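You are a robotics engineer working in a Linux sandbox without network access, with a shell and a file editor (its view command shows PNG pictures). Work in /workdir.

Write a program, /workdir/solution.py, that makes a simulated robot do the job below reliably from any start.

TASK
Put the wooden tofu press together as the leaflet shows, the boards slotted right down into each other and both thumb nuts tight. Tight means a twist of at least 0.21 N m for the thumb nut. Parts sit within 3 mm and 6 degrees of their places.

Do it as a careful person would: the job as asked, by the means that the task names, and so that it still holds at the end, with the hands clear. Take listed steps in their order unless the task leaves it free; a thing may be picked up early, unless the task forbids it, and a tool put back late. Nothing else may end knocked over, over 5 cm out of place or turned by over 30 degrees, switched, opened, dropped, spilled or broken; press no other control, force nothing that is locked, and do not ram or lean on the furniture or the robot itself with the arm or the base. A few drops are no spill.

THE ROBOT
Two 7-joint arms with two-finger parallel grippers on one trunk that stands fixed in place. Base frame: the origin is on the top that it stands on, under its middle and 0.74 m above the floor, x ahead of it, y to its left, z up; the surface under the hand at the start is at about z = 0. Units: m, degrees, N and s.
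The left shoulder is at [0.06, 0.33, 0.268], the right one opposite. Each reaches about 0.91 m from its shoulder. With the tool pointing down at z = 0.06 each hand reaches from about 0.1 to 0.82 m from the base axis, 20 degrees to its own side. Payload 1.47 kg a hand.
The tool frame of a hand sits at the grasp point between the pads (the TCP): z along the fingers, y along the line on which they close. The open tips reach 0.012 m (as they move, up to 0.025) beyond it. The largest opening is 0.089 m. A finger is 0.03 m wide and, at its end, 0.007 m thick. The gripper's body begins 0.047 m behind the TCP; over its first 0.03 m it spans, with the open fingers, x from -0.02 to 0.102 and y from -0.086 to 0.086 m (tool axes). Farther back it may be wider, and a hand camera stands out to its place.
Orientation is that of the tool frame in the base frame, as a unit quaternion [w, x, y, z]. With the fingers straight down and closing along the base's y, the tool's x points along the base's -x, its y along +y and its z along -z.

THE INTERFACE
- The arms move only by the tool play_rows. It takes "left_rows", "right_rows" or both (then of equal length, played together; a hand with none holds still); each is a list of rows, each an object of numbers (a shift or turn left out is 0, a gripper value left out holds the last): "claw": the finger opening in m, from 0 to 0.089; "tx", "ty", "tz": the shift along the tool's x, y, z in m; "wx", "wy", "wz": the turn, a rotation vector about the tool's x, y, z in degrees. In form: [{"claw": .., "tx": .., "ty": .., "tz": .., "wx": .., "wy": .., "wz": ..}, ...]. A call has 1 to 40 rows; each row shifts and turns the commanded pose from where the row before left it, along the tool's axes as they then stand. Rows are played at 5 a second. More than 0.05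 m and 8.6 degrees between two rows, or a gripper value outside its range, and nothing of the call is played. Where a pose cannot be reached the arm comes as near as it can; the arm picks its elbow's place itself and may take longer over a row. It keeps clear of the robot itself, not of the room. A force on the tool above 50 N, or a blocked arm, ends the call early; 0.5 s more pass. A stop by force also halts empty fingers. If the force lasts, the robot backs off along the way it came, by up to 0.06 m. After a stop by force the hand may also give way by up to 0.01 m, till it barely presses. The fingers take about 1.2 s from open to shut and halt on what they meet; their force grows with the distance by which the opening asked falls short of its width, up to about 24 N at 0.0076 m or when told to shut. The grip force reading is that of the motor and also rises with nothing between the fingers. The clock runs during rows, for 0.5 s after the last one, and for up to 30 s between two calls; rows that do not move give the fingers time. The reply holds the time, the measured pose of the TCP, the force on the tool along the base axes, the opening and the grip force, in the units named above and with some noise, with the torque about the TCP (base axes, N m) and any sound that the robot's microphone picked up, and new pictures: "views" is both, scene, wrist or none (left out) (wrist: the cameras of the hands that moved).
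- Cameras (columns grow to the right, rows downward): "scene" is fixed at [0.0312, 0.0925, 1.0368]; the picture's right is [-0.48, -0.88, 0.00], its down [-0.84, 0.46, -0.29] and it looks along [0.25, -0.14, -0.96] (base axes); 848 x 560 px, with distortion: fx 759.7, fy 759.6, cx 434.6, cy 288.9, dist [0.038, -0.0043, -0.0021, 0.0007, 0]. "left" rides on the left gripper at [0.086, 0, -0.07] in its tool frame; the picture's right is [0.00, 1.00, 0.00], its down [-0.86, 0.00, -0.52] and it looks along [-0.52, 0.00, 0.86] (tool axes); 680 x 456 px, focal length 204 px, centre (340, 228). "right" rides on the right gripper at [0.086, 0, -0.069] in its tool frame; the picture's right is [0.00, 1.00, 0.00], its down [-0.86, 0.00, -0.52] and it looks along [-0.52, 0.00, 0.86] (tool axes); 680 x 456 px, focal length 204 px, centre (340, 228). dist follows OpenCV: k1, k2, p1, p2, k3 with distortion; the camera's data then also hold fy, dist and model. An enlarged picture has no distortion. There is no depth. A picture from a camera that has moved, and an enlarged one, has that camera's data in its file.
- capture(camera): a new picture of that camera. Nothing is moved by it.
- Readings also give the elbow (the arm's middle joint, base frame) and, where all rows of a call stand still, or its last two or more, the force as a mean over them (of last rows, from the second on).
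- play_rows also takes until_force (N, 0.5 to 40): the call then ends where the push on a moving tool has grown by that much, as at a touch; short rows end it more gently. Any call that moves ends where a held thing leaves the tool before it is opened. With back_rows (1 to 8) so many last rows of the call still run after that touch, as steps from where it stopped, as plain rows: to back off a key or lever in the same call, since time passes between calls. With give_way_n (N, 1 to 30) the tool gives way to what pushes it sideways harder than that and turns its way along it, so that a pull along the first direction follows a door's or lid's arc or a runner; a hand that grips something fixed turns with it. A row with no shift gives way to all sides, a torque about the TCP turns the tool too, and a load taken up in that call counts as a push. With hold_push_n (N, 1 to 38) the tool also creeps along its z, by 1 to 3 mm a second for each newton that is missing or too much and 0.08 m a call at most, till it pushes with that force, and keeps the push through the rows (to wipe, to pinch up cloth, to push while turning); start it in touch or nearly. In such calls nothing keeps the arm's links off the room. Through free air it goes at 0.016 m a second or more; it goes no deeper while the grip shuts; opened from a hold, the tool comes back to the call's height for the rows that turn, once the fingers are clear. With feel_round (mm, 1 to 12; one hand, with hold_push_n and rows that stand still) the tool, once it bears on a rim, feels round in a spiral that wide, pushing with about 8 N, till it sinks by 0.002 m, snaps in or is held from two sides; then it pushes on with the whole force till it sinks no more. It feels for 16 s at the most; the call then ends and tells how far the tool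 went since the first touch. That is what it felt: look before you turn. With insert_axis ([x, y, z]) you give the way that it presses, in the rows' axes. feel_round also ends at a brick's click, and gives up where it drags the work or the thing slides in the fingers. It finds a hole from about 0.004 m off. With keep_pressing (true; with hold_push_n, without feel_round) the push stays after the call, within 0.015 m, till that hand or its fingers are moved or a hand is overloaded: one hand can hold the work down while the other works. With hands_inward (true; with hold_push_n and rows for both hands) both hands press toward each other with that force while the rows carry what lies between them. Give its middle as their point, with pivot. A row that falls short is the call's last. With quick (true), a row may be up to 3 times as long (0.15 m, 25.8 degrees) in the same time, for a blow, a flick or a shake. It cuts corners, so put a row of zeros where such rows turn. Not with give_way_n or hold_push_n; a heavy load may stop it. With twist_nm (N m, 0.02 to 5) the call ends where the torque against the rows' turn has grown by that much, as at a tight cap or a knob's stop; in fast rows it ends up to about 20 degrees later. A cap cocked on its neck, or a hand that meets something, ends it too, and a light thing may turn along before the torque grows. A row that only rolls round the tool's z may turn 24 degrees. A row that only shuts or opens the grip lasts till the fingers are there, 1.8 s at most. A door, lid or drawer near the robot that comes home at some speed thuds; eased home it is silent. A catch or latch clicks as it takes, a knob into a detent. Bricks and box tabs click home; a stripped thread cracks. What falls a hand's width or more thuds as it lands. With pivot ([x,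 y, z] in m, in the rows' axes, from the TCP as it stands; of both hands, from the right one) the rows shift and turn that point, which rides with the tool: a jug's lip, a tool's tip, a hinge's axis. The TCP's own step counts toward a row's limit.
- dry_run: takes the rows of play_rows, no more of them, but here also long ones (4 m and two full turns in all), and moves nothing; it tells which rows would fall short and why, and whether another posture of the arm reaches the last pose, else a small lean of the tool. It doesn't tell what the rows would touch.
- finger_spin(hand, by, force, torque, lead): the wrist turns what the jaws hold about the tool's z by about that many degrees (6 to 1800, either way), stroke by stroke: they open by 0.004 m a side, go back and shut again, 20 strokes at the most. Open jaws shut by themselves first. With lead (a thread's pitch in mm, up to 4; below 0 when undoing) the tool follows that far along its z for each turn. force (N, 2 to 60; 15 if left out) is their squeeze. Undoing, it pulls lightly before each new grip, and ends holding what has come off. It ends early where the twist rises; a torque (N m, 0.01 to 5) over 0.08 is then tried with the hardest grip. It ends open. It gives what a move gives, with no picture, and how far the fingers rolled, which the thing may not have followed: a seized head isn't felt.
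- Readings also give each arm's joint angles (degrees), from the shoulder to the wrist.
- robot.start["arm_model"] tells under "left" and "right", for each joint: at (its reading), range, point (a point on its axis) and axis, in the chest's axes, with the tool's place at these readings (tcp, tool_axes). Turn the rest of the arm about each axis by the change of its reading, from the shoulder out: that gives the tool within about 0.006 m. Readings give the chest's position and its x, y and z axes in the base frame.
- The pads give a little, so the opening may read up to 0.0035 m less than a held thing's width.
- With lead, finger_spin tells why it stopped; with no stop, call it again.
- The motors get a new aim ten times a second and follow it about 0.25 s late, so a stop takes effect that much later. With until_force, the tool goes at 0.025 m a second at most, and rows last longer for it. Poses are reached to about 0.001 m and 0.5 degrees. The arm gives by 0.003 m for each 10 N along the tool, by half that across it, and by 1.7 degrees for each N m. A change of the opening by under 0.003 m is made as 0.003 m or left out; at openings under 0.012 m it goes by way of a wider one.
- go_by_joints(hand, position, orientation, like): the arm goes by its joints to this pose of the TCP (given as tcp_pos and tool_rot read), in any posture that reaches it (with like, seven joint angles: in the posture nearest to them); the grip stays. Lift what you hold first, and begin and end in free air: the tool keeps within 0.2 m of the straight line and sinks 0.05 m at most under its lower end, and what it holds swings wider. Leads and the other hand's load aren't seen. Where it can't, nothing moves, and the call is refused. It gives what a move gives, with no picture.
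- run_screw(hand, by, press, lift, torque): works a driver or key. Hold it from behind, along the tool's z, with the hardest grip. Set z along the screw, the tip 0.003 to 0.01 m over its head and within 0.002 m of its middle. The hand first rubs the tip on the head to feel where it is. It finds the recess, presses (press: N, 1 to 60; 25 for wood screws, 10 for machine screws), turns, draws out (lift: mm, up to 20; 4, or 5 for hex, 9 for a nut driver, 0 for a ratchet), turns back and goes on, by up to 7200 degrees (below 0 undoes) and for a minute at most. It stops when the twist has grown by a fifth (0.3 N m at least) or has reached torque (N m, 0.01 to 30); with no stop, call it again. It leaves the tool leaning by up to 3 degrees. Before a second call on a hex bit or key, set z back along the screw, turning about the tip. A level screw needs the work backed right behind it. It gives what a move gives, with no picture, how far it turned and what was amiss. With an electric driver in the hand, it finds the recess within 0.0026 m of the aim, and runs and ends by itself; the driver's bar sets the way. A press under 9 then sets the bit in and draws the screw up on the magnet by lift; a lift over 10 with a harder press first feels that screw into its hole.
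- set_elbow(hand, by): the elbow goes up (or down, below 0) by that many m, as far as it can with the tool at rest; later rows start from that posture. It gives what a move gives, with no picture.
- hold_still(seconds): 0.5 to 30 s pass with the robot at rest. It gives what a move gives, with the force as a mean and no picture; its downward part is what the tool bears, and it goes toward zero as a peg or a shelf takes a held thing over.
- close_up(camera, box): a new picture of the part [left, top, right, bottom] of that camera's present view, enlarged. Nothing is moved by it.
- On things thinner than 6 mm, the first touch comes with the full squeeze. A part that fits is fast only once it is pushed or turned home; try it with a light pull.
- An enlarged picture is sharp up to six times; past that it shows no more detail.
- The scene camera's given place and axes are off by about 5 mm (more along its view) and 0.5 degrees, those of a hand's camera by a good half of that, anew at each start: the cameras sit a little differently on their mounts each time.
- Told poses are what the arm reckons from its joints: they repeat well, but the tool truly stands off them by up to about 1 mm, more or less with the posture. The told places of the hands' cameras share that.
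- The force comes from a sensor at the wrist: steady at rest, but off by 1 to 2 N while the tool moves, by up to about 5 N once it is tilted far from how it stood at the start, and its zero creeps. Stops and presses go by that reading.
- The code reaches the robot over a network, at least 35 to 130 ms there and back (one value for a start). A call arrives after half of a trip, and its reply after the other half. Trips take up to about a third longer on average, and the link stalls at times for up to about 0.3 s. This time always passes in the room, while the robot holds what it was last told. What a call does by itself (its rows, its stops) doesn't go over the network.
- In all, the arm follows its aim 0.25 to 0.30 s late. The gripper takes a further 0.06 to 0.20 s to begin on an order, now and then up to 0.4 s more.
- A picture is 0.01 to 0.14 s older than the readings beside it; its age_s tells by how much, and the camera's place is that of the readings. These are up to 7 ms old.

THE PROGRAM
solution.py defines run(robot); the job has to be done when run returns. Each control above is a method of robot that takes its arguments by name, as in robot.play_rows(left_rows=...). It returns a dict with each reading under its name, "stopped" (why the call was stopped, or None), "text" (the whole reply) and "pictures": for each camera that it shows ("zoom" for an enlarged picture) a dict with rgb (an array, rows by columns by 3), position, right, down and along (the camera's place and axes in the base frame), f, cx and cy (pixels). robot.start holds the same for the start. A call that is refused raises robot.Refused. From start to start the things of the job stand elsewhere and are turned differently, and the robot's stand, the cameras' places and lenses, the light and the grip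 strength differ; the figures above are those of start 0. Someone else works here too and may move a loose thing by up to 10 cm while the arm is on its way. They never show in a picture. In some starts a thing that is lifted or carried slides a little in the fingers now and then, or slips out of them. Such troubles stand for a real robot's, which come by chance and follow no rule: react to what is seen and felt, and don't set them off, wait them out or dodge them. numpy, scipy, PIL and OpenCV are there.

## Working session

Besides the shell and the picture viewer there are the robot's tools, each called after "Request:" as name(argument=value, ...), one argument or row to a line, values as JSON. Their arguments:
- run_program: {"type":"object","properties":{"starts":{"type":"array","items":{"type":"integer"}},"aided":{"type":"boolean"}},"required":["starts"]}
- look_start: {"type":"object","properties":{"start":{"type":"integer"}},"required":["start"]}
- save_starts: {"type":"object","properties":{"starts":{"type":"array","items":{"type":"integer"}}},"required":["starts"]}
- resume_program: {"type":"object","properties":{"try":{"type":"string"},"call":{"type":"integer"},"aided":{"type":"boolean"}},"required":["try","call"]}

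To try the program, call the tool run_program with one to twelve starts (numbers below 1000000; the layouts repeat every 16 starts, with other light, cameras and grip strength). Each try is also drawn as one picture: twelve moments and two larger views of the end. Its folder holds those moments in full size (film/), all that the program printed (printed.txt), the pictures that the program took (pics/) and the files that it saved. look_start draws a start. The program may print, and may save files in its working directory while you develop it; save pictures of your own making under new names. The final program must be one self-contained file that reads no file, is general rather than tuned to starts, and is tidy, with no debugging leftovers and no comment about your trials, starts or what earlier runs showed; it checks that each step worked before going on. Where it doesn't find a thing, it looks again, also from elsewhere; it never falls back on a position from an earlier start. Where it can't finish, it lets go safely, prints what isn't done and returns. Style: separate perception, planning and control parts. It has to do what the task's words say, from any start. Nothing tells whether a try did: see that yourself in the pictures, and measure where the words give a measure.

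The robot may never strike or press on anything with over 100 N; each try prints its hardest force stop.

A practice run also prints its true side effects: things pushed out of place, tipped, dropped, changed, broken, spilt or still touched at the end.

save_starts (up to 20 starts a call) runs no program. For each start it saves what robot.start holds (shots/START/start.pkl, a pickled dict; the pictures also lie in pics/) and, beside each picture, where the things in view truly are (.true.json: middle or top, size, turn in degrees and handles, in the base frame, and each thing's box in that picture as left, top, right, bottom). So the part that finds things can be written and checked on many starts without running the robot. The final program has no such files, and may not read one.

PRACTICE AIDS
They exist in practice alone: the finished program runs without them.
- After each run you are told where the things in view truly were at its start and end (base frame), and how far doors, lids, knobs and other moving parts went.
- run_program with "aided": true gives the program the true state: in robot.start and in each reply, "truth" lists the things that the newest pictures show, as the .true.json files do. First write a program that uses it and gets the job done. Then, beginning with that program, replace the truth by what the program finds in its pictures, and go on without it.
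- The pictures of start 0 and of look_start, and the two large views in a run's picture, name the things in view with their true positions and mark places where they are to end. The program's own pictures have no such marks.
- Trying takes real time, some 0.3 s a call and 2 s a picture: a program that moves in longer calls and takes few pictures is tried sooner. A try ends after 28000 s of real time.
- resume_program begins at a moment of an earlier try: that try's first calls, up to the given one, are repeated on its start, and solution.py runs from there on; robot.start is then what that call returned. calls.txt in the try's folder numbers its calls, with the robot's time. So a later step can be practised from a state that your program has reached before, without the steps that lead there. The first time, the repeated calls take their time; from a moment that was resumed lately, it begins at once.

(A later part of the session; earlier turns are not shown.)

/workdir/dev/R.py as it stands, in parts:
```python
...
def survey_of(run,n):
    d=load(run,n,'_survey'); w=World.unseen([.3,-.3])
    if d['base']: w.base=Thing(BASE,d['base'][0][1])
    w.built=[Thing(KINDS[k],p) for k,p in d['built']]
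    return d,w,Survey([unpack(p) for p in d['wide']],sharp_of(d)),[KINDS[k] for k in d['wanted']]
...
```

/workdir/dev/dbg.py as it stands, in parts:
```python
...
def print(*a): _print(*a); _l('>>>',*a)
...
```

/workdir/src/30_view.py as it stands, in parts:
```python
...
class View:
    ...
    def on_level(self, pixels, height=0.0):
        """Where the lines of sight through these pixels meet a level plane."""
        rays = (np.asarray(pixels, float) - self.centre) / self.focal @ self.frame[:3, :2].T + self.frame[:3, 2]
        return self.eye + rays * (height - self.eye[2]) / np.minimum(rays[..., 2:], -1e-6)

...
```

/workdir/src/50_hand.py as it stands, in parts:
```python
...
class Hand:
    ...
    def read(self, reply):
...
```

```bash
cd /workdir; cat src/54_handle.py src/60_job.py
```

```text
GUARD = 6.0    # newtons at which a move that should be free stops


class Taker:
    """Picks a part up, or slides it over the table."""

    SLIDING_PUSH = 6.0    # N

    def __init__(self, crew, transfer):
        self.crew, self.world, self.transfer = crew, crew.world, transfer
        self.hand = next(hand for hand in crew.hands if hand.arm is transfer.arm)
        self.thing, self.kind, self.grasp = transfer.thing, transfer.thing.kind, transfer.grasp

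    def way_in(self, doubt):
        """Look at the part, and give the way to it as it lies now."""
        fit = sight_loose(self.hand, self.world, self.thing, doubt)
        if fit.support < 0.5 or fit.quality < 0.45:
            raise Setback(f"the {self.kind.name} is not where it was")
        self.thing.pose = fit.pose
        way = pick_way(fit.pose, self.grasp)
        if np.isinf(Planner.crowding(way, self.grasp, Room(self.world.solids(self.thing)), 0.0)):
            raise Setback(f"there is no room to grip the {self.kind.name}")
        return way

    def come_near(self):
        """Bring the hand to just above the part; gives the way on from there."""
        hand, pick = self.hand, self.transfer.pick
        way = pick_way(pick.part, self.grasp)
        self.crew.planner.tried.append(way.tight[0])
        hand.set_opening(self.grasp.opening)
        self.crew.travel(hand, pick.posture)
        self.thing.pose = pick.part
        hand.go(way.aloft[1], until_force=GUARD)
        way = self.way_in(5 * MM)
        hand.go(*way.aloft[1:], step=0.005, until_force=GUARD)
        return way

    def grip(self):
        """Shut the fingers, which centre the part and square it between them."""
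        hand, planned = self.hand, self.grasp.held
        hand.set_opening(self.grasp.width - 1.5 * MM if self.kind.soft else 0.0)
        hand.play([{}])
        seen = inverse(hand.tool) @ self.thing.pose
        hand.taken = pose(np.where(Y_AXIS, planned[:3, 3], seen[:3, 3]),
                          turn_of(seen @ inverse(planned)) * Y_AXIS) @ pose(turn=planned[:3, :3])
        hand.load = replace(self.grasp, held=hand.taken)
        hand.check_load()
        self.world.loose.remove(self.thing)

    def take(self):
        hand = self.hand
        hand.go(self.come_near().tight[0], step=0.004, until_force=GUARD)
        way = self.way_in(2 * MM)
        if distance(hand.tool, way.tight[0]) > 1.2 * MM:
            hand.ease_to(way.tight[0], until_force=GUARD)
        self.grip()
        top, hover, lifted = pick_way(hand.part, hand.load).aloft
        hand.go(lifted, step=0.005)
        hand.go(hover, top)
        watch_load(hand, self.world, [hand.look_at(apply(hand.part, self.kind.corners))])

    def slide(self):
        hand, shift = self.hand, self.transfer.shift
        if hand.move(raised(self.come_near().tight[0], -4 * MM), step=0.002, until_force=3):
            raise Setback(f"the finger tips do not meet the {self.kind.name}")
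        pushing, start = {"hold_push_n": self.SLIDING_PUSH, "insert_axis": hand.downward}, hand.tool
        hand.play([{}] * 5, **pushing)
        hand.move(shifted(hand.tool, shift), step=0.003, **pushing)
        self.thing.pose = shifted(self.thing.pose, (hand.tool - start)[:3, 3] * (1, 1, 0))
        hand.rise()


def watch_load(hand, world, views):
    """See how the hand holds its part now; it is taken to have slid only if that fits clearly better."""
    load = hand.load
    fit, slid = sight_held(hand, world, views, hand.taken, 0.5 * MM), sight_held(hand, world, views, load.held, 6 * MM)
    if slid.quality > fit.quality + 0.12 and slid.support > fit.support:
        fit, hand.taken = slid, inverse(hand.tool) @ slid.pose
    if fit.support < 0.35 and load.kind.soft:
        hand.load = None
        raise Setback(f"the {load.kind.name} is not between the fingers")
    hand.load = replace(load, held=inverse(hand.tool) @ fit.pose)


def set_down(crew, hand, reach):
    """Stand the hand's part on the table."""
    crew.travel(hand, reach.posture)
    watch_load(hand, crew.world, [hand.look_at(apply(hand.part, hand.load.kind.corners))])
    grasp = hand.load
    way = place_way(reach.part, grasp, Step(grasp.kind, None))
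    hand.go(*way.aloft, until_force=GUARD)
    hand.move(raised(way.tight[0], -3 * MM), step=0.002, until_force=3)
    hand.check_load()
    crew.world.loose.append(Thing(grasp.kind, flat(*hand.part[:2, 3], yaw_of(hand.part))))
    hand.let_go(grasp.opening)
    hand.go(*pick_way(hand.tool @ grasp.held, grasp).aloft[::-1], step=0.01)


class Fitter:
    """Builds the hand's part into the press."""

    ABOVE = 4 * MM         # how far above a gate a part is lined up
    IN_LINE = 0.5 * MM
    HOME = 2.5 * MM
    FIRM = 8.0             # N; a part that bears this push can feel for its way in
    ASIDES = np.array([(0, 0), (0, 0), (1, 0), (-1, 0), (0, 1), (0, -1), (2, 0), (-2, 0)])

    def __init__(self, crew, hand, step, reach):
        self.crew, self.world, self.hand, self.step, self.kind = crew, crew.world, hand, step, step.kind
        self.posture, self.opening = reach.posture, hand.load.opening
        self.seat = inverse(self.world.base.pose) @ reach.part

    @property
    def target(self):
        return self.world.base.pose @ self.seat

    @property
    def height(self):
        """How far the held part is above its seat."""
        return self.hand.part[2, 3] - self.target[2, 3]

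    def watch_base(self, views, doubt, blockers=()):
        fit = sight_base(self.hand, self.world, views, blockers, doubt)
        if fit.support < 0.45 or fit.weakest < 0.15:
            raise Setback("the base is not where it was")
        self.world.base.pose = flat(*fit.pose[:2, 3], yaw_of(fit.pose), fit.pose[2, 3])

    def look(self, points):
        """A view of the whole base and a closer one of the points."""
        return [self.hand.look_at(apply(self.world.base.pose, BASE.corners)), self.hand.look_at(points)]

    def measure(self):
        """See how the held part stands to the base."""
        hand, corners = self.hand, self.kind.corners
        mouth = apply(raised(self.target, min(self.step.gates[0], self.height)), corners * (1, 1, 0))
        views = self.look(np.r_[apply(hand.part, corners), mouth])
        watch_load(hand, self.world, views)
        self.watch_base(views, 2 * MM)
        if self.kind.round:
            self.seat = flat(*self.seat[:2, 3], yaw_of(inverse(self.world.base.pose) @ hand.part), self.seat[2, 3])

    def line_up(self, height, aside):
        """Bring the part to that height above its seat, as nearly as the arm's play allows."""
        hand, goal = self.hand, self.target @ pose((*aside, height))
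        for _ in range(6):
            miss = apply(hand.part, self.kind.corners) - apply(goal, self.kind.corners)
            if np.hypot(*miss[:, :2].T).max() < self.IN_LINE and np.abs(miss[:, 2]).max() < 1.5 * MM:
                break
            hand.ease_to(hand.load.tool_at(goal), until_force=GUARD)
            hand.check_load()

    def lower(self, height):
        """Go straight down to that height above the seat, or till the part meets something, and look."""
        hand = self.hand
        hand.move(raised(hand.tool, height - self.height), step=1.5 * MM, until_force=self.step.push)
        hand.check_load()
        self.measure()

    def approach(self):
        hand = self.hand
        self.crew.travel(hand, self.posture)
        views = [hand.look_at(apply(self.world.base.pose, BASE.corners), 15 * MM)]
        self.watch_base(views, 6 * MM)
        way = place_way(self.target, hand.load, self.step)
        self.crew.planner.tried.append(way.tight[0])
        if np.isinf(Planner.crowding(way, hand.load, Room(self.world.solids()), -0.5 * MM)):
            raise Setback(f"there is no room to set the {self.kind.name} in")
        hand.go(*way.aloft, until_force=GUARD)
        self.measure()

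    def pass_gate(self, gate, aside):
        """Lead the part through a gate, on to just above the next one or to its seat; tells whether it got through."""
        step = self.step
        then = max([other + self.ABOVE for other in step.gates if other < gate], default=-3 * MM)
        enough = gate - step.entry if step.entry and then < 0 else max(then, 0) + self.HOME
        self.line_up(gate + self.ABOVE, aside)
        self.lower(then)
        if self.height > enough and step.push >= self.FIRM:
            self.hand.feel_round(step.push)
            self.lower(then)
        return self.height < enough

    def insert(self):
        """Lead the part through its gates; where it sticks, back off and try again a little to one side."""
        gates = list(self.step.gates)
        self.line_up(gates[0] + self.ABOVE, (0, 0))
        self.measure()
        for aside in self.ASIDES * self.step.play:
            while gates and self.pass_gate(gates[0], aside):
                gates.pop(0)
            if not gates:
                return
            self.hand.go(raised(self.hand.tool, gates[0] + self.ABOVE - self.height), step=0.003)
        raise Setback(f"the {self.kind.name} does not go in")

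    def let_go(self):
        hand = self.hand
        hand.let_go(self.opening)
        hand.go(raised(hand.tool, self.step.gates[0] + PLACE_HOVER), step=0.005, until_force=GUARD)

    def press_home(self):
        """Press on the part's top with the finger tips, on either side in turn; tells whether it is felt to be home."""
        hand, top, felt = self.hand, self.kind.corners[:, 2].max(), []
        hand.set_opening(0.0)
        points = apply(hand.tool, hand_points(0.0, 3 * MM))
        tips = shifted(hand.tool, -points[points[:, 2] < points[:, 2].min() + MM].mean(0))
        for x in np.array([-1, 1, -1, 1, -1]) * 23 * MM:
            home = shifted(tips, apply(self.target, (x, 0, top)))
            above = raised(home, self.step.gates[-1] + 10 * MM)
            hand.go(above, step=0.01, until_force=GUARD)
            hand.move(raised(home, -5 * MM), step=0.002, until_force=12)
            felt.append(abs(hand.tool[2, 3] - home[2, 3]) < self.HOME)
            hand.go(above, step=0.01)
            if felt[-2:] == [True, True]:
                return True
        return False

    def looks_right(self):
        """Look at how the part sits; a nut, which has been felt to be tight, gets the benefit of the doubt."""
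        views = self.look(apply(self.target, self.kind.corners))
        self.watch_base(views, 2 * MM, [(self.kind.shape, self.target)])
        fit = sight_seated(self.hand, self.world, views, self.kind, self.target)
        miss = apply(fit.pose, self.kind.corners) - apply(self.target, self.kind.corners)
        return miss[:, 2].max() < 3 * MM if fit.support > 0.6 else self.step.screwed

    def build_in(self):
        self.approach()
        self.insert()
        home = self.height < self.HOME or self.step.screwed
        if self.step.screwed:
            Screwer(self.hand, self.target).screw_home()
        self.let_go()
        if not (home and self.looks_right()) and (self.kind.round or not (self.press_home() or self.looks_right())):
            raise Setback(f"the {self.kind.name} does not sit right")
        self.world.built.append(Thing(self.kind, self.seat))
        self.hand.rise()


class Screwer:
    """Runs the hand's nut, which rests on its thread, down to its seat and tightens it."""

    PUSH = 5.0         # N; keeps the base from turning along, and takes little from the grip
    TIGHT = 0.21       # N m
    AMPLE = 0.32
    OPEN = 40 * MM

    def __init__(self, hand, seat):
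        self.hand = hand
        self.start = flat(*seat[:2, 3], yaw_of(hand.tool) - np.pi, hand.load.tool_at(seat)[2, 3]) @ DOWN

    def turn_back(self):
        hand = self.hand
        hand.roll(offset(hand.tool, self.start)[5], [{"claw": self.OPEN}])
        if distance(hand.tool, self.start) > MM:
            hand.ease_to(self.start)

    def brisk_stroke(self):
        """Tells whether the nut turned freely."""
        free = self.hand.roll(STROKE, [{"claw": 0.0}], twist_nm=0.12)
        self.turn_back()
        return free

    def slow_stroke(self):
        """Turn till the torque is ample or the pads ride up over the nut's lobes; gives the torque that it bore."""
        hand, step, window = self.hand, 2.5 * DEG, 4
        at_rest, twists = hand.mean_twist(5), []
        hand.set_opening(0.0)
        narrowest = hand.opening
        hand.play([{}] * 4, hold_push_n=self.PUSH)
        while len(twists) * step < STROKE:
            hand.play([{"wz": step / DEG}, {}], hold_push_n=self.PUSH)
            twists.append(hand.twist - at_rest)
            narrowest = min(narrowest, hand.opening)
            borne = np.convolve(twists, np.ones(window) / window)
            slipping = narrowest < NUT.holds[0].width + 0.3 * MM and hand.opening > narrowest + 0.7 * MM
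            if slipping or borne.max() > self.AMPLE or (borne > 0.15).sum() * step > 50 * DEG:
                break
        self.turn_back()
        return borne.max()

    def screw_home(self):
        hand = self.hand
        hand.play_all([{"wz": STROKE / DEG / 12, "tz": 0.1 * MM}] * 12, twist_nm=0.15)
        hand.load = None
        self.turn_back()
        resisted = 0
        for _ in range(45):
            if resisted or not self.brisk_stroke():
                borne = self.slow_stroke()
                resisted += borne > 0.15
                if borne > self.TIGHT + 0.03 or (resisted > 2 and borne > self.TIGHT):
                    return
                if resisted > 4:
                    break
        raise Setback("the thumb nut does not get tight")
# =============================================================================
# The job
# =============================================================================


class Job:
    """Goes through the leaflet's steps; after a setback it looks the table over again."""

    SETBACKS = 6    # for one step

    def __init__(self, robot):
        self.crew, self.failures = Crew(robot), (Setback, robot.Refused)
        self.world, self.planner = self.crew.world, self.crew.planner

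    @property
    def steps_left(self):
        return STEPS[len(self.world.built):]

    def choose(self, step, things):
        """The best transfer of a part to its seat or, failing that, to a place from which it gets there."""
        target = self.world.base.pose @ step.seat
        goals = itertools.chain([(step, target)], ((Step(step.kind, None), spot)
                                                   for spot in self.planner.stopovers(step, target)))
        transfers = (cheapest(self.planner.transfer(thing, *goal) for thing in things) for goal in goals)
        return next(filter(None, transfers), None)

    def fetch(self, step):
        """Take up a part for the step or, if none can be gripped where it lies, slide one out."""
        things = [thing for thing in self.world.loose if thing.kind is step.kind]
        if not things:
            raise Setback(f"no {step.kind.name} is in sight")
        handy = [thing for thing in things if any(self.planner.picks(thing, thing.pose))]
        transfer = handy and self.choose(step, handy) or cheapest(map(self.planner.slide, things))
        if not transfer:
            raise Setback(f"the {step.kind.name} is out of reach")
        taker = Taker(self.crew, transfer)
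        self.crew.park(self.crew.other(taker.hand))
        if transfer.shift is None:
            taker.take()
        else:
            taker.slide()

    def put_aside(self, hand, places):
        """Set the hand's part down at the first of the places that it gets to."""
        kind = hand.load.kind
        for place in places:
            reach = self.planner.placing(hand.arm, hand.load, Step(kind, None), place)
            if reach:
                return set_down(self.crew, hand, reach)
        raise Setback(f"there is no place to set the {kind.name} down")

    def carry_out(self, step):
        for _ in range(8):
            hand, target = self.crew.carrier, self.world.base.pose @ step.seat
            if not hand:
                self.fetch(step)
                continue
            self.crew.park(self.crew.other(hand))
            reach = self.planner.placing(hand.arm, hand.load, step, target)
            if reach:
                return Fitter(self.crew, hand, step, reach).build_in()
            self.put_aside(hand, self.planner.stopovers(step, target))
        raise Setback(f"no grasp gets the {step.kind.name} to its place")

    def take_stock(self, lookout):
        wanted = [step.kind for step in self.steps_left[1 if self.crew.carrier else 0:]]
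        self.crew.take_stock(wanted, LOOKOUTS[lookout % len(LOOKOUTS)])

    def build(self):
        """Tells whether all steps got done."""
        setbacks, in_doubt = Counter(), True
        while self.steps_left and setbacks[self.steps_left[0]] < self.SETBACKS:
            step = self.steps_left[0]
            try:
                if in_doubt:
                    self.take_stock(max(setbacks[step] - 1, 0))
                in_doubt = False
                self.carry_out(step)
            except self.failures as setback:
                print(f"Setback: {setback}.")
                setbacks[step] += 1
                in_doubt = True
        return not self.steps_left

    def clear_hands(self):
        """Set down what is still held, and park."""
        for _ in range(3):
            hand = self.crew.carrier
            try:
                if hand:
                    hand.rise()
                    self.put_aside(hand, self.planner.free_places(hand.load.kind, hand.part))
            except self.failures as setback:
                print(f"Setback: {setback}.")
        self.crew.park_both()

    def run(self):
        self.crew.wake()
        done = self.build()
        self.clear_hands()
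        print("The press is together." if done else
              "Not built in: " + ", ".join(step.kind.name for step in self.steps_left) + ".")


def run(robot):
    Job(robot).run()
```

```bash
cd /workdir; cat dev/dbg.py dev/R.py dev/build.py dev/plan_test.py dev/ed.py; cat dev/L.py
```

```text
# ---- development logging (not part of the final program)
import pickle,time,os,re
np.set_printoptions(precision=2,suppress=True,linewidth=220)
_LOG=open('log.txt','w',buffering=1); _S=dict(n=0,calls=0,t=0.0); _print=print
_TR=open('track.txt','w',buffering=1)
def _l(*a): _print('%4d %6.1f'%(_S['calls'],_S['t']),*a,file=_LOG)
def print(*a): _print(*a); _l('>>>',*a)
def mmdeg(v): return np.r_[v[:3]/MM,v[3:]/DEG]
def _draw(view,shape,place,bl):
    im=np.clip(view.rgb[...,::-1],0,255).astype(np.uint8).copy()
    pts,pix,nrm=seen_edges(view,shape,place,bl)
    if len(pts):
        way,c=nearest_edges(view,pix,nrm,1.5)
        for p,w,k in zip(pix,way,c):
            cv2.circle(im,tuple(np.round(p*16).astype(int)),16,(0,255,0) if abs(w)<1.3 and k>EDGE_CONTRAST else (0,0,255),-1,cv2.LINE_AA,4)
    return im
_fe=fit_edges
def fit_edges(views,shape,guess,sigma,pivot=None,blockers=(),search=True):
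    f=_fe(views,shape,guess,sigma,pivot,blockers,search); _S['last']=(views,shape,guess,blockers); _S['args']=(sigma,pivot); return f
_KINDS={'tofu press base':BASE,'drain plate':PLATE,'long side board':LONG_BOARD,'short end board':SHORT_BOARD,'wooden plunger':PLUNGER,'press bar':BAR,'rubber buffer':BUFFER,'thumb nut':NUT,'leaflet':LEAFLET,'lr':RACKS[LONG_BOARD],'sr':RACKS[SHORT_BOARD]}
def _name(shape):
    for n,k in _KINDS.items():
        if k.shape is shape: return n
    if shape is MAST: return 'mast'
    return next((o/1000 for o in range(-2,92) if gripper_shape(o/1000) is shape),None)
def _err(shape,place):
    n=_name(shape); c=apply(place,(0,0,np.ptp(np.vstack(shape.corners)[:,2])/2))
    e=[(c-t['centre'])@place[:3,:3]/MM for t in _S.get('truth') or [] if t['name']==n]
    return 'ERR %s'%min(e,key=np.linalg.norm).round(1) if e else ''
_vi=View.__init__
def _view_init(v,picture,frame): _vi(v,picture,frame); v.picture=picture
View.__init__=_view_init
def _pack(v):
    p=v.picture
    return dict(png=cv2.imencode('.png',np.asarray(p['rgb']))[1],f=p['f'],cx=p['cx'],cy=p['cy'],frame=v.frame,covered=cv2.imencode('.png',v.covered)[1])
def _wrap_sight(name):
    fn=globals()[name]
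    def w(hand,world,*a):
        f=fn(hand,world,*a); views,shape,guess,bl=_S['last']; _S['n']+=1
        tag=name[6:]; d=offset(guess,f.pose)
        if tag=='held': d=offset(pose(guess[:3,3],hand.tool[:3,:3]),f.pose@pose(turn=guess[:3,:3].T@hand.tool[:3,:3])); tag+='%.1f'%(a[-1]/MM)
        _l('  see#%d'%_S['n'],tag,'s%.2f w%.2f n%d'%(f.support,f.weakest,f.count),mmdeg(d),_err(shape,f.pose))
        os.makedirs('d',exist_ok=True)
        pickle.dump(dict(views=[_pack(v) for v in views],shape=_name(shape),guess=guess,args=_S['args'],bl=[(_name(s),p) for s,p in bl],pose=f.pose,truth=_S.get('truth')),open('d/%03d.pkl'%_S['n'],'wb'))
        cv2.imwrite('d/%03d_%s.jpg'%(_S['n'],tag),np.hstack([cv2.resize(_draw(v,shape,f.pose,bl),(680,456)) for v in views]),[1,80])
        return f
    globals()[name]=w
for _n in [n for n in list(globals()) if n.startswith('sight_')]: _wrap_sight(_n)
def _wrap(cls,name,before=None,after=None):
    fn=getattr(cls,name)
    def w(self,*a,**k):
        if before: before(self,*a,**k)
        r=fn(self,*a,**k)
        if after: after(self,r,*a,**k)
        return r
    setattr(cls,name,w)
def _after_read(h,r,reply):
    _S['t']=reply.get('time_s',_S['t'])
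    if h.stopped: _l('  stop',h.name,re.sub(r'stopped in | \(\w+ hand\)|the force on the tool changed by as much as was asked|; the commanded.*','',h.stopped)[:90],'F',h.force,'op %.1f'%(h.opening/MM),'z %.1f'%(h.tool[2,3]/MM))
    if reply.get('heard'): _l('  HEARD',reply['heard'])
    _TR.write('%d %s %s %.4f\n'%(_S['calls'],h.name,' '.join('%.4f'%x for x in h.posture),h.opening))
    _S['grip']=reply.get(h.name+'_gripper_force')
_wrap(Hand,'read',after=_after_read)
_wrap(Hand,'calibrate',after=lambda h,f:_l('cal',h.name,'%.2f'%f.support,mmdeg(offset(h.told_mount,h.mount))))
_wrap(Fitter,'press_home',after=lambda f,r:_l('  PRESSED',r))
_wrap(Taker,'slide',before=lambda t:_l('== SLIDE',t.kind.name,t.hand.name,t.thing.pose[:3,3]/MM,t.transfer.shift/MM,'cost %.1f'%t.transfer.cost))
_wrap(Hand,'swing',after=lambda h,r,p:not len(p) or h.arm.apart(h.posture,p[-1])<.035 or _l('  swing failed',h.name,np.degrees(h.posture).round(),np.degrees(p).round()))
def _after_play(h,r,rows,**k):
    if 'hold_push_n' in k and 'wz' in rows[0]: _S.setdefault('tw',[]).append((h.twist,h.opening,h.force[2]))
_wrap(Hand,'play',after=_after_play)
_wrap(Hand,'mean_twist',after=lambda h,r,c:_S.__setitem__('rest',r))
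_wrap(Screwer,'brisk_stroke',after=lambda s,r:_S.__setitem__('spins',_S.get('spins',0)+1))
def _after_slow(s,r):
    t=np.array(_S.pop('tw')); _l('  SLOW after',_S.get('spins'),'borne %.3f'%r,'rest %.3f'%_S['rest'],'tw',' '.join('%d'%round(100*(x-_S['rest'])) for x in t[:,0]),'| op',' '.join('%d'%round(x*1e4-300) for x in t[:,1]),'| Fz %.1f'%t[:,2].mean())
_wrap(Screwer,'slow_stroke',after=_after_slow)
_wrap(Taker,'take',before=lambda t:(_S.__setitem__('spins',0),_l('== TAKE',t.kind.name,t.hand.name,'cost %.1f'%t.transfer.cost,t.thing.pose[:3,3]/MM,'grasp',mmdeg(offset(DOWN,inverse(t.grasp.held)))[[0,4]])))
_wrap(Taker,'grip',after=lambda t,r:_l('  gripped %.1f'%(t.hand.opening/MM),_S['grip'],mmdeg(offset(inverse(t.grasp.held),inverse(t.hand.load.held)))))
_wrap(Fitter,'approach',before=lambda f:_l('-- FIT',f.kind.name))
_wrap(Fitter,'line_up',after=lambda f,r,h,a:_l('  lined %.0f'%(h/MM),mmdeg(offset(raised(f.target,h),f.hand.part))))
_wrap(Fitter,'lower',after=lambda f,r,h:_l('  lowered %.0f:'%(h/MM),mmdeg(offset(f.target,f.hand.part)),'F',f.hand.force,'op %.1f'%(f.hand.opening/MM)))
def _before_survey(s,world,wanted):
    os.makedirs('d',exist_ok=True); T=lambda ts:[(_name(t.kind.shape),t.pose) for t in ts if t]
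    pickle.dump(dict(wide=[_pack(v) for v in s.wide],sharp=[_pack(v) for v in s.sharp],base=T([world.base]),built=T(world.built),wanted=[_name(k.shape) for k in wanted],truth=_S.get('truth')),open('d/%03d_survey.pkl'%(_S['n']+1),'wb'))
def _after_survey(s,r,world,wanted):
    _S['n']+=1; os.makedirs('d',exist_ok=True)
    _l('SURVEY#%d'%_S['n'],r,[(t.kind.name[:7],*(t.pose[:2,3]/MM).round().tolist(),round(yaw_of(t.pose)/DEG)) for t in ([world.base] if world.base else [])+world.loose+world.standing])
    ims=[np.clip(v.rgb[...,::-1],0,255).astype(np.uint8) for v in s.sharp]
    cv2.imwrite('d/%03d_survey.jpg'%_S['n'],np.vstack(ims))
_wrap(Survey,'update',before=_before_survey,after=_after_survey)
class _Robot:
    def __init__(s,r): s.r=r; s.start=r.start; s.Refused=r.Refused
    def __getattr__(s,n):
        f=getattr(s.r,n)
        def w(**k):
            _S['calls']+=1
            try:
                r=f(**k)
                if r.get('truth'): _S['truth']=r['truth']['things'] if isinstance(r['truth'],dict) else r['truth']
                return r
            except s.r.Refused as e: _l('  REFUSED',n,str(e)[:200]); raise
        return w
_run=run
def run(robot):
    t=time.time(); _run(_Robot(robot)); _l('real %.0f s'%(time.time()-t))
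exec(open('/workdir/dev/S.py').read())
KINDS={'tofu press base':BASE,'drain plate':PLATE,'long side board':LONG_BOARD,'short end board':SHORT_BOARD,'wooden plunger':PLUNGER,'press bar':BAR,'rubber buffer':BUFFER,'thumb nut':NUT,'leaflet':LEAFLET,'lr':RACKS[LONG_BOARD],'sr':RACKS[SHORT_BOARD]}
def unpack(p):
    v=View(dict(p,rgb=cv2.imdecode(p['png'],1)),p['frame']); v.covered=cv2.imdecode(p['covered'],0); return v
def shape_of(n): return MAST if n=='mast' else KINDS[n].shape if isinstance(n,str) else gripper_shape(n or 0.0)
def load(run,n,tag=''): return pickle.load(open(f'/workdir/runs/{run}/d/{n:03d}{tag}.pkl','rb'))
def arms_of(i):
    s=pickle.load(open(f'/workdir/shots/{i%16}/start.pkl','rb')); return [Arm(s['arm_model'][h],pose(s['chest position'])) for h in('left','right')]
def survey_of(run,n):
    d=load(run,n,'_survey'); w=World.unseen([.3,-.3])
    if d['base']: w.base=Thing(BASE,d['base'][0][1])
    w.built=[Thing(KINDS[k],p) for k,p in d['built']]
    return d,w,Survey([unpack(p) for p in d['wide']],sharp_of(d)),[KINDS[k] for k in d['wanted']]
def sighting(run,n):
    d=load(run,n); d['views']=[unpack(p) for p in d['views']]; d['bl']=[(shape_of(s),p) for s,p in d['bl']]; d['kind']=KINDS[d['shape']]; return d
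def err(d,place,name=None):
    name=name or d['shape']; c=apply(place,(0,0,np.ptp(KINDS[name].corners[:,2])/2))
    return min([(c-t['centre'])@place[:3,:3]/MM for t in d['truth'] if t['name']==name],key=np.linalg.norm).round(1)
def sharp_of(d):
    if len(d['sharp'])==2: return [unpack(p) for p in d['sharp']]
    out=[]
    for ps in (d['sharp'][:4],d['sharp'][4:]):
        ps=[dict(p,rgb=cv2.imdecode(p['png'],1),covered=cv2.imdecode(p['covered'],0)) for p in ps]
        v=View(stitch(ps),ps[0]['frame']); v.covered=stitch(ps,'covered')['covered']; out.append(v)
    return out
import glob,sys
# usage: build.py [dev files appended...]
src='\n\n\n'.join(open(f).read().strip('\n') for f in sorted(glob.glob('/workdir/src/*.py')))+'\n'
for f in sys.argv[1:]: src+='\n\n'+open(f).read()
open('/workdir/solution.py','w').write(src); compile(src,'solution.py','exec'); print(len(src.splitlines()),'lines')
exec(open('dev/S.py').read())
class FakeJob(Job):
    def __init__(s,w,P): s.world,s.planner=w,P
for i in map(int,sys.argv[1:]):
    s=pickle.load(open(f'shots/{i}/start.pkl','rb')); w=world_from(full_truth(i)); chest=pose(s['chest position']); T0=time.time()
    if i!=11:
        wide,til=scan(i); w2=World(w.walls,Shape()); Survey(wide,til).update(w2,[st.kind for st in STEPS])
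        err=[min([distance(t.pose,u.pose) for u in [w2.base]+w2.loose+w2.standing if u.kind is t.kind]+[9]) for t in [w.base]+w.loose+w.standing]
        print(i,'survey worst %.0f mm, clutter %d, %.0fs'%(max(err)*1e3,len(w2.clutter.corners),time.time()-T0),end=' '); w=w2
    arms=[Arm(s['arm_model'][h],chest) for h in('left','right')]; P=Planner(arms,w); out=[]; J=FakeJob(w,P)
    for st in STEPS:
        c=[t for t in w.loose if t.kind is st.kind]; tg=w.base.pose@st.seat; t0=time.time(); o=''
        handy=[t for t in c if any(P.picks(t,t.pose))]
        if not handy:
            sl=cheapest(map(P.slide,c))
            if sl: o='SLIDE %s c%.1f '%(sl.shift.round(3),sl.cost); sl.thing.pose=shifted(sl.thing.pose,sl.shift); handy=[sl.thing]
        tr=J.choose(st,handy) if handy else None
        if tr:
            w.loose.remove(tr.thing); g=tr.grasp
            pts=np.r_[hand_points(g.width,.018),apply(g.held,st.kind.shape.skin(.012))]
            r1=P.route(tr.arm,PARKED,tr.pick.posture,PARKED,hand_points(g.opening,.018)); pl=P.placing(tr.arm,g,st,tg)
            if not pl: o+='RELAY '
            r2=[0] if not pl else P.route(tr.arm,tr.pick.posture,pl.posture,PARKED,pts)
            if o or not r1 or not r2 or tr.cost>2.5 or time.time()-t0>10: out.append(o+'%s%s %s c%.1f/%.1f r%s%s %.0fs'%(st.kind.name[:5],'-' if inverse(g.held)[0,3]<-.05 else '','L' if tr.arm.side>0 else 'R',tr.cost,g.cost,len(r1) if r1 else 'X',len(r2) if r2 else 'X',time.time()-t0))
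        else: out.append('%s NONE %s %.0fs'%(st.kind.name[:5],c[0].pose[:2,3],time.time()-t0)); w.loose.remove(c[0])
        w.built.append(Thing(st.kind,st.seat))
    print(' | '.join(out),'total %.0fs'%(time.time()-T0),flush=True)
def sub(p,a,b,n=1):
    p='/workdir/src/'+p; s=open(p).read(); assert s.count(a)>=1,(p,a); open(p,'w').write(s.replace(a,b) if n==0 else s.replace(a,b,n))
def cut(p,a,b,new):
    p='/workdir/src/'+p; s=open(p).read(); i=s.index(a); j=s.index(b,i) if b else len(s); open(p,'w').write(s[:i]+new+s[j:])
import glob,sys,pickle,json,os,time
sys.path.insert(0,'/workdir')
from mont import mont
for _f in sorted(glob.glob('/workdir/src/*.py')): exec(compile(open(_f).read(),_f,'exec'))
np.set_printoptions(precision=3,suppress=True,linewidth=200)
def draw(view,items,blockers=(),scale=1):
    im=cv2.resize(np.clip(view.rgb[...,::-1],0,255).astype(np.uint8),None,fx=scale,fy=scale,interpolation=cv2.INTER_CUBIC)
    for shape,place,*b in items:
        pts,pix,nrm=seen_edges(view,shape,place,b[0] if b else blockers)
        if not len(pts): continue
        way,c=nearest_edges(view,pix,nrm,1.5)
        for p,w,k in zip(pix,way,c):
            col=(0,255,0) if abs(w)<1.3 and k>EDGE_CONTRAST else (0,0,255)
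            cv2.circle(im,tuple(np.round(((p+.5)*scale-.5)*16).astype(int)),int(16*1.0),col,-1,cv2.LINE_AA,4)
    return im
def mmdeg(v): return np.r_[v[:3]/MM,v[3:]/DEG]
def truth(i):
    d={}
    for c in ['scene','left','right']:
        for t in json.load(open(f'/workdir/shots/{i%16}/pics/000_{c}.true.json'))['things']: d[(t['name'],tuple(t['centre']))]=t
    return list(d.values())
def tpose(t): return flat(t['centre'][0],t['centre'][1],t['yaw']*DEG,t['foot_top_z'][0])
def shape_fit(make,p0,obs,sig,iters=6,width=(4,3,2,1.5,1.5,1.5)):
    """dev: fit shape parameters together with a free pose per (view,pose)."""
    p=np.array(p0,float); poses=[o[1].copy() for o in obs]; n=len(p)
    for w in width:
        sh=make(p); H=np.eye(n)/(3*MM)**2; g=-(p-p0)/(3*MM)**2; keep=[]
        shs=[make(p+1e-6*e) for e in np.eye(n)]
        for k,o in enumerate(obs):
            v=o[0]; T=poses[k]; bl=o[2] if len(o)>2 else ()
            pts,pix,nrm=seen_edges(v,sh,T,bl)
            if len(pts)<10: keep.append(None); continue
            eye=apply(inverse(T),v.eye); allp=apply(T,sh.edges_from(eye)[0])
            from scipy.spatial import cKDTree
            idx=cKDTree(allp).query(pts)[1]
            Js=[]
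            for s2 in shs:
                q=s2.edges_from(eye)[0]
                q=apply(T,q); q=q[idx] if len(q)==len(allp) else q[cKDTree(q).query(pts)[1]]
                Js.append(np.clip(((v.project(q)-pix)*nrm).sum(1)/1e-6,-3e4,3e4))
            Js=np.array(Js).T; Jp=edge_slopes(v,pts,nrm,T)
            way,c=nearest_edges(v,pix,nrm,w); W=np.clip(c/EDGE_CONTRAST-.5,0,2)/2/(1+(way/(.6*w))**2)**2
            d0=offset(o[1],T); Pm=np.diag(1/np.array(sig)**2)
            A=Jp.T@(W[:,None]*Jp)+Pm; B=Jp.T@(W[:,None]*Js); b=Jp.T@(W*way)-Pm@d0; Ai=np.linalg.inv(A)
            H+=Js.T@(W[:,None]*Js)-B.T@Ai@B; g+=Js.T@(W*way)-B.T@Ai@b; keep.append((Ai,B,b))
        dp=np.linalg.solve(H,g); p+=dp
        for k,kk in enumerate(keep):
            if kk: d=kk[0]@(kk[2]-kk[1]@dp); poses[k]=poses[k]@pose(d[:3],d[3:])
    return p,np.sqrt(np.diag(np.linalg.inv(H))),poses

def oldview(p,C=np.eye(4)): return View(p,told_frame(p)@C)
```

```bash
cd /workdir; cat dev/S.py dev/W.py | head -80; ls runs | tail -30; ls runs/035_start57/d | grep survey; python3 - <<'E'
exec(open('/workdir/dev/R.py').read())
d,w,S,wanted=survey_of('035_start57',85)
for v in S.wide+S.sharp: print(v.size,v.focal,v.centre,v.frame[:3,3],v.frame[:3,2],v.frame[:3,0])
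for v in S.sharp+S.wide: print(v.on_level([[0,0],[v.size[0],0],v.size,[0,v.size[1]]])[:,:2])
E
```

```text
exec(open('/workdir/dev/L.py').read()); exec(open('/workdir/dev/W.py').read())
def survey_data(i):
    return pickle.load(open(glob.glob(f'/workdir/runs/02[12]_start{32+i}/survey.pkl')[0],'rb'))
def tiles(d,h): return [View(p,f) for p,f in d[h]['pics'][1:]]
def full_truth(i):
    T=truth(i); d=survey_data(i)
    for t in d['truth']:
        if not any(t['name']==u['name'] and np.linalg.norm(np.subtract(t['centre'],u['centre']))<.004 for u in T): T.append(t)
    extra={5:('rubber buffer',[.087,.208,.008],27),9:('thumb nut',[.116,-.436,.009],103),14:('thumb nut',[.095,-.249,.009],70)}
    if i in extra:
        n,c,y=extra[i]
        if not any(np.linalg.norm(np.subtract(c,u['centre']))<.004 for u in T): T.append(dict(name=n,centre=c,yaw=y,foot_top_z=[0,0]))
    return T
def scan(i):
    d=survey_data(i); s=d['start']; chest=pose(s['chest position'])
    arms={h:Arm(s['arm_model'][h],chest) for h in('left','right')}
    balls=np.vstack([arms[h].balls(d[h]['posture'][None])[0][0][BALL_LINKS<=4] for h in arms])
    wide=[];til=[]
    for h in arms:
        vs=[v.without([(gripper_shape(round(d[h]['opening'],3)),d[h]['tool']),(MAST,np.eye(4))],balls) for v in (View(*d[h]['pics'][0]),View(stitch([p for p,f in d[h]['pics'][1:]]),d[h]['pics'][1][1]))]
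        wide.append(vs[0]); til.append(vs[1])
    return wide,til
def stitch(ps,key='rgb'):
    return dict(ps[0],**{key:np.hstack([np.vstack([p[key] for p in ps[:2]]),np.vstack([p[key] for p in ps[2:]])])})
# dev: a World from the truth
def world_from(things):
    w=World(None,Shape()); seen=set()
    kinds={'drain plate':PLATE,'long side board':LONG_BOARD,'short end board':SHORT_BOARD,'wooden plunger':PLUNGER,'press bar':BAR,'rubber buffer':BUFFER,'thumb nut':NUT}
    for t in things:
        key=(t['name'],tuple(t['centre']))
        if key in seen: continue
        seen.add(key); T=flat(t['centre'][0],t['centre'][1],t['yaw']*DEG,t['foot_top_z'][0])
        if t['name']=='tofu press base': w.base=Thing(BASE,T)
        elif t['name'] in kinds: w.loose.append(Thing(kinds[t['name']],T))
        elif t['name']=='leaflet': w.standing.append(Thing(LEAFLET,T))
        elif 'board rack' not in t['name']:
            s=np.array(t['size']); w.clutter.block(-s/2*(1,1,0),s*(.5,.5,1),T)
    for k,r in RACKS.items():
        b=[t.pose for t in w.loose if t.kind is k]
        if b: w.standing.append(Thing(r,pose(np.mean([p[:3,3] for p in b],0)*(1,1,0),b[0][:3,:3])))
    ys=[t.pose[1,3] for t in w.loose+w.standing]; w.walls=walls_shape(max(.55,max(ys)+.2),min(-.48,min(ys)-.2))
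    return w
025_start48
026_start48
027_start48
028_start48
029_start48
030_start49
030_start50
030_start51
030_start52
031_start53
031_start54
031_start55
031_start56
031_start57
031_start58
031_start59
031_start60
031_start61
031_start62
031_start63
031_start64
032_start58
033_start58
034_start58
035_start56
035_start57
035_start58
035_start59
035_start61
035_start63
001_survey.jpg
001_survey.pkl
004_survey.jpg
004_survey.pkl
064_survey.jpg
064_survey.pkl
084_survey.jpg
084_survey.pkl
085_survey.jpg
085_survey.pkl
090_survey.jpg
090_survey.pkl
091_survey.jpg
091_survey.pkl
092_survey.jpg
092_survey.pkl
[680 456] 203.6 [339.5 227.5] [0.441 0.21  0.717] [-0.391  0.087 -0.916] [-0.373 -0.925  0.071]
[680 456] 203.6 [339.5 227.5] [ 0.44  -0.214  0.716] [-0.398 -0.084 -0.914] [ 0.375 -0.924 -0.078]
[1360  912] 814.4 [395.5 759.5] [0.441 0.21  0.717] [-0.391  0.087 -0.916] [-0.373 -0.925  0.071]
[1360  912] 814.4 [855.5 719.5] [ 0.44  -0.214  0.716] [-0.398 -0.084 -0.914] [ 0.375 -0.924 -0.078]
[[ 0.753  0.314]
 [ 0.412 -0.599]
 [-0.496 -0.678]
 [ 0.14   0.705]]
[[ 0.409  0.522]
 [ 0.753 -0.392]
 [ 0.14  -0.828]
 [-0.521  0.562]]
[[ 1.01   0.801]
 [ 0.397 -0.875]
 [-3.52  -1.903]
 [-0.422  2.683]]
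[[ 0.389  0.878]
 [ 1.    -0.796]
 [-0.414 -2.673]
 [-3.748  2.001]]
```

```bash
cd /workdir; python3 - <<'E'
exec(open('/workdir/dev/R.py').read())
d,w,S,wanted=survey_of('035_start57',85)
for wide,v in zip(S.wide,S.sharp):
    small=cv2.resize(v.rgb,None,fx=.25,fy=.25,interpolation=cv2.INTER_AREA)
    o=np.rint(wide.centre+.5-(v.centre+.5)/4).astype(int); print(o)
    crop=wide.rgb[o[1]:o[1]+small.shape[0],o[0]:o[0]+small.shape[1]]
    for y in (0,114):
        for x in (0,170):
            a,b=small[y:y+114,x:x+170].reshape(-1,3),crop[y:y+114,x:x+170].reshape(-1,3)
            print(a.mean(0)/b.mean(0),np.polyfit(b[:,1],a[:,1],1))
print(d['truth'][0]); print([t for t in d['truth'] if 'short' in t['name']])
E
```

```text
[241  38]
[1.008 1.009 1.01 ] [ 1.011 -0.182]
[0.937 0.936 0.933] [ 0.975 -4.316]
[1.062 1.062 1.061] [ 1.116 -7.939]
[0.979 0.979 0.979] [ 0.999 -2.925]
[126  48]
[0.966 0.966 0.964] [ 1.002 -5.194]
[0.965 0.965 0.964] [ 0.971 -1.052]
[0.956 0.956 0.956] [ 0.976 -3.149]
[0.947 0.947 0.945] [ 0.964 -2.054]
{'name': 'tofu press base', 'centre': [0.269, -0.245, 0.067], 'size': [0.22, 0.116, 0.134], 'yaw': -91.0, 'tilt': 0, 'foot_top_z': [0.0, 0.134]}
[{'name': 'short end board', 'centre': [0.268, -0.299, 0.048], 'size': [0.104, 0.008, 0.05], 'yaw': 179.0, 'tilt': 0, 'foot_top_z': [0.023, 0.073]}, {'name': 'short end board', 'centre': [0.25, -0.596, 0.041], 'size': [0.104, 0.008, 0.05], 'yaw': 162.0, 'tilt': 6, 'foot_top_z': [0.01, 0.071]}]
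```

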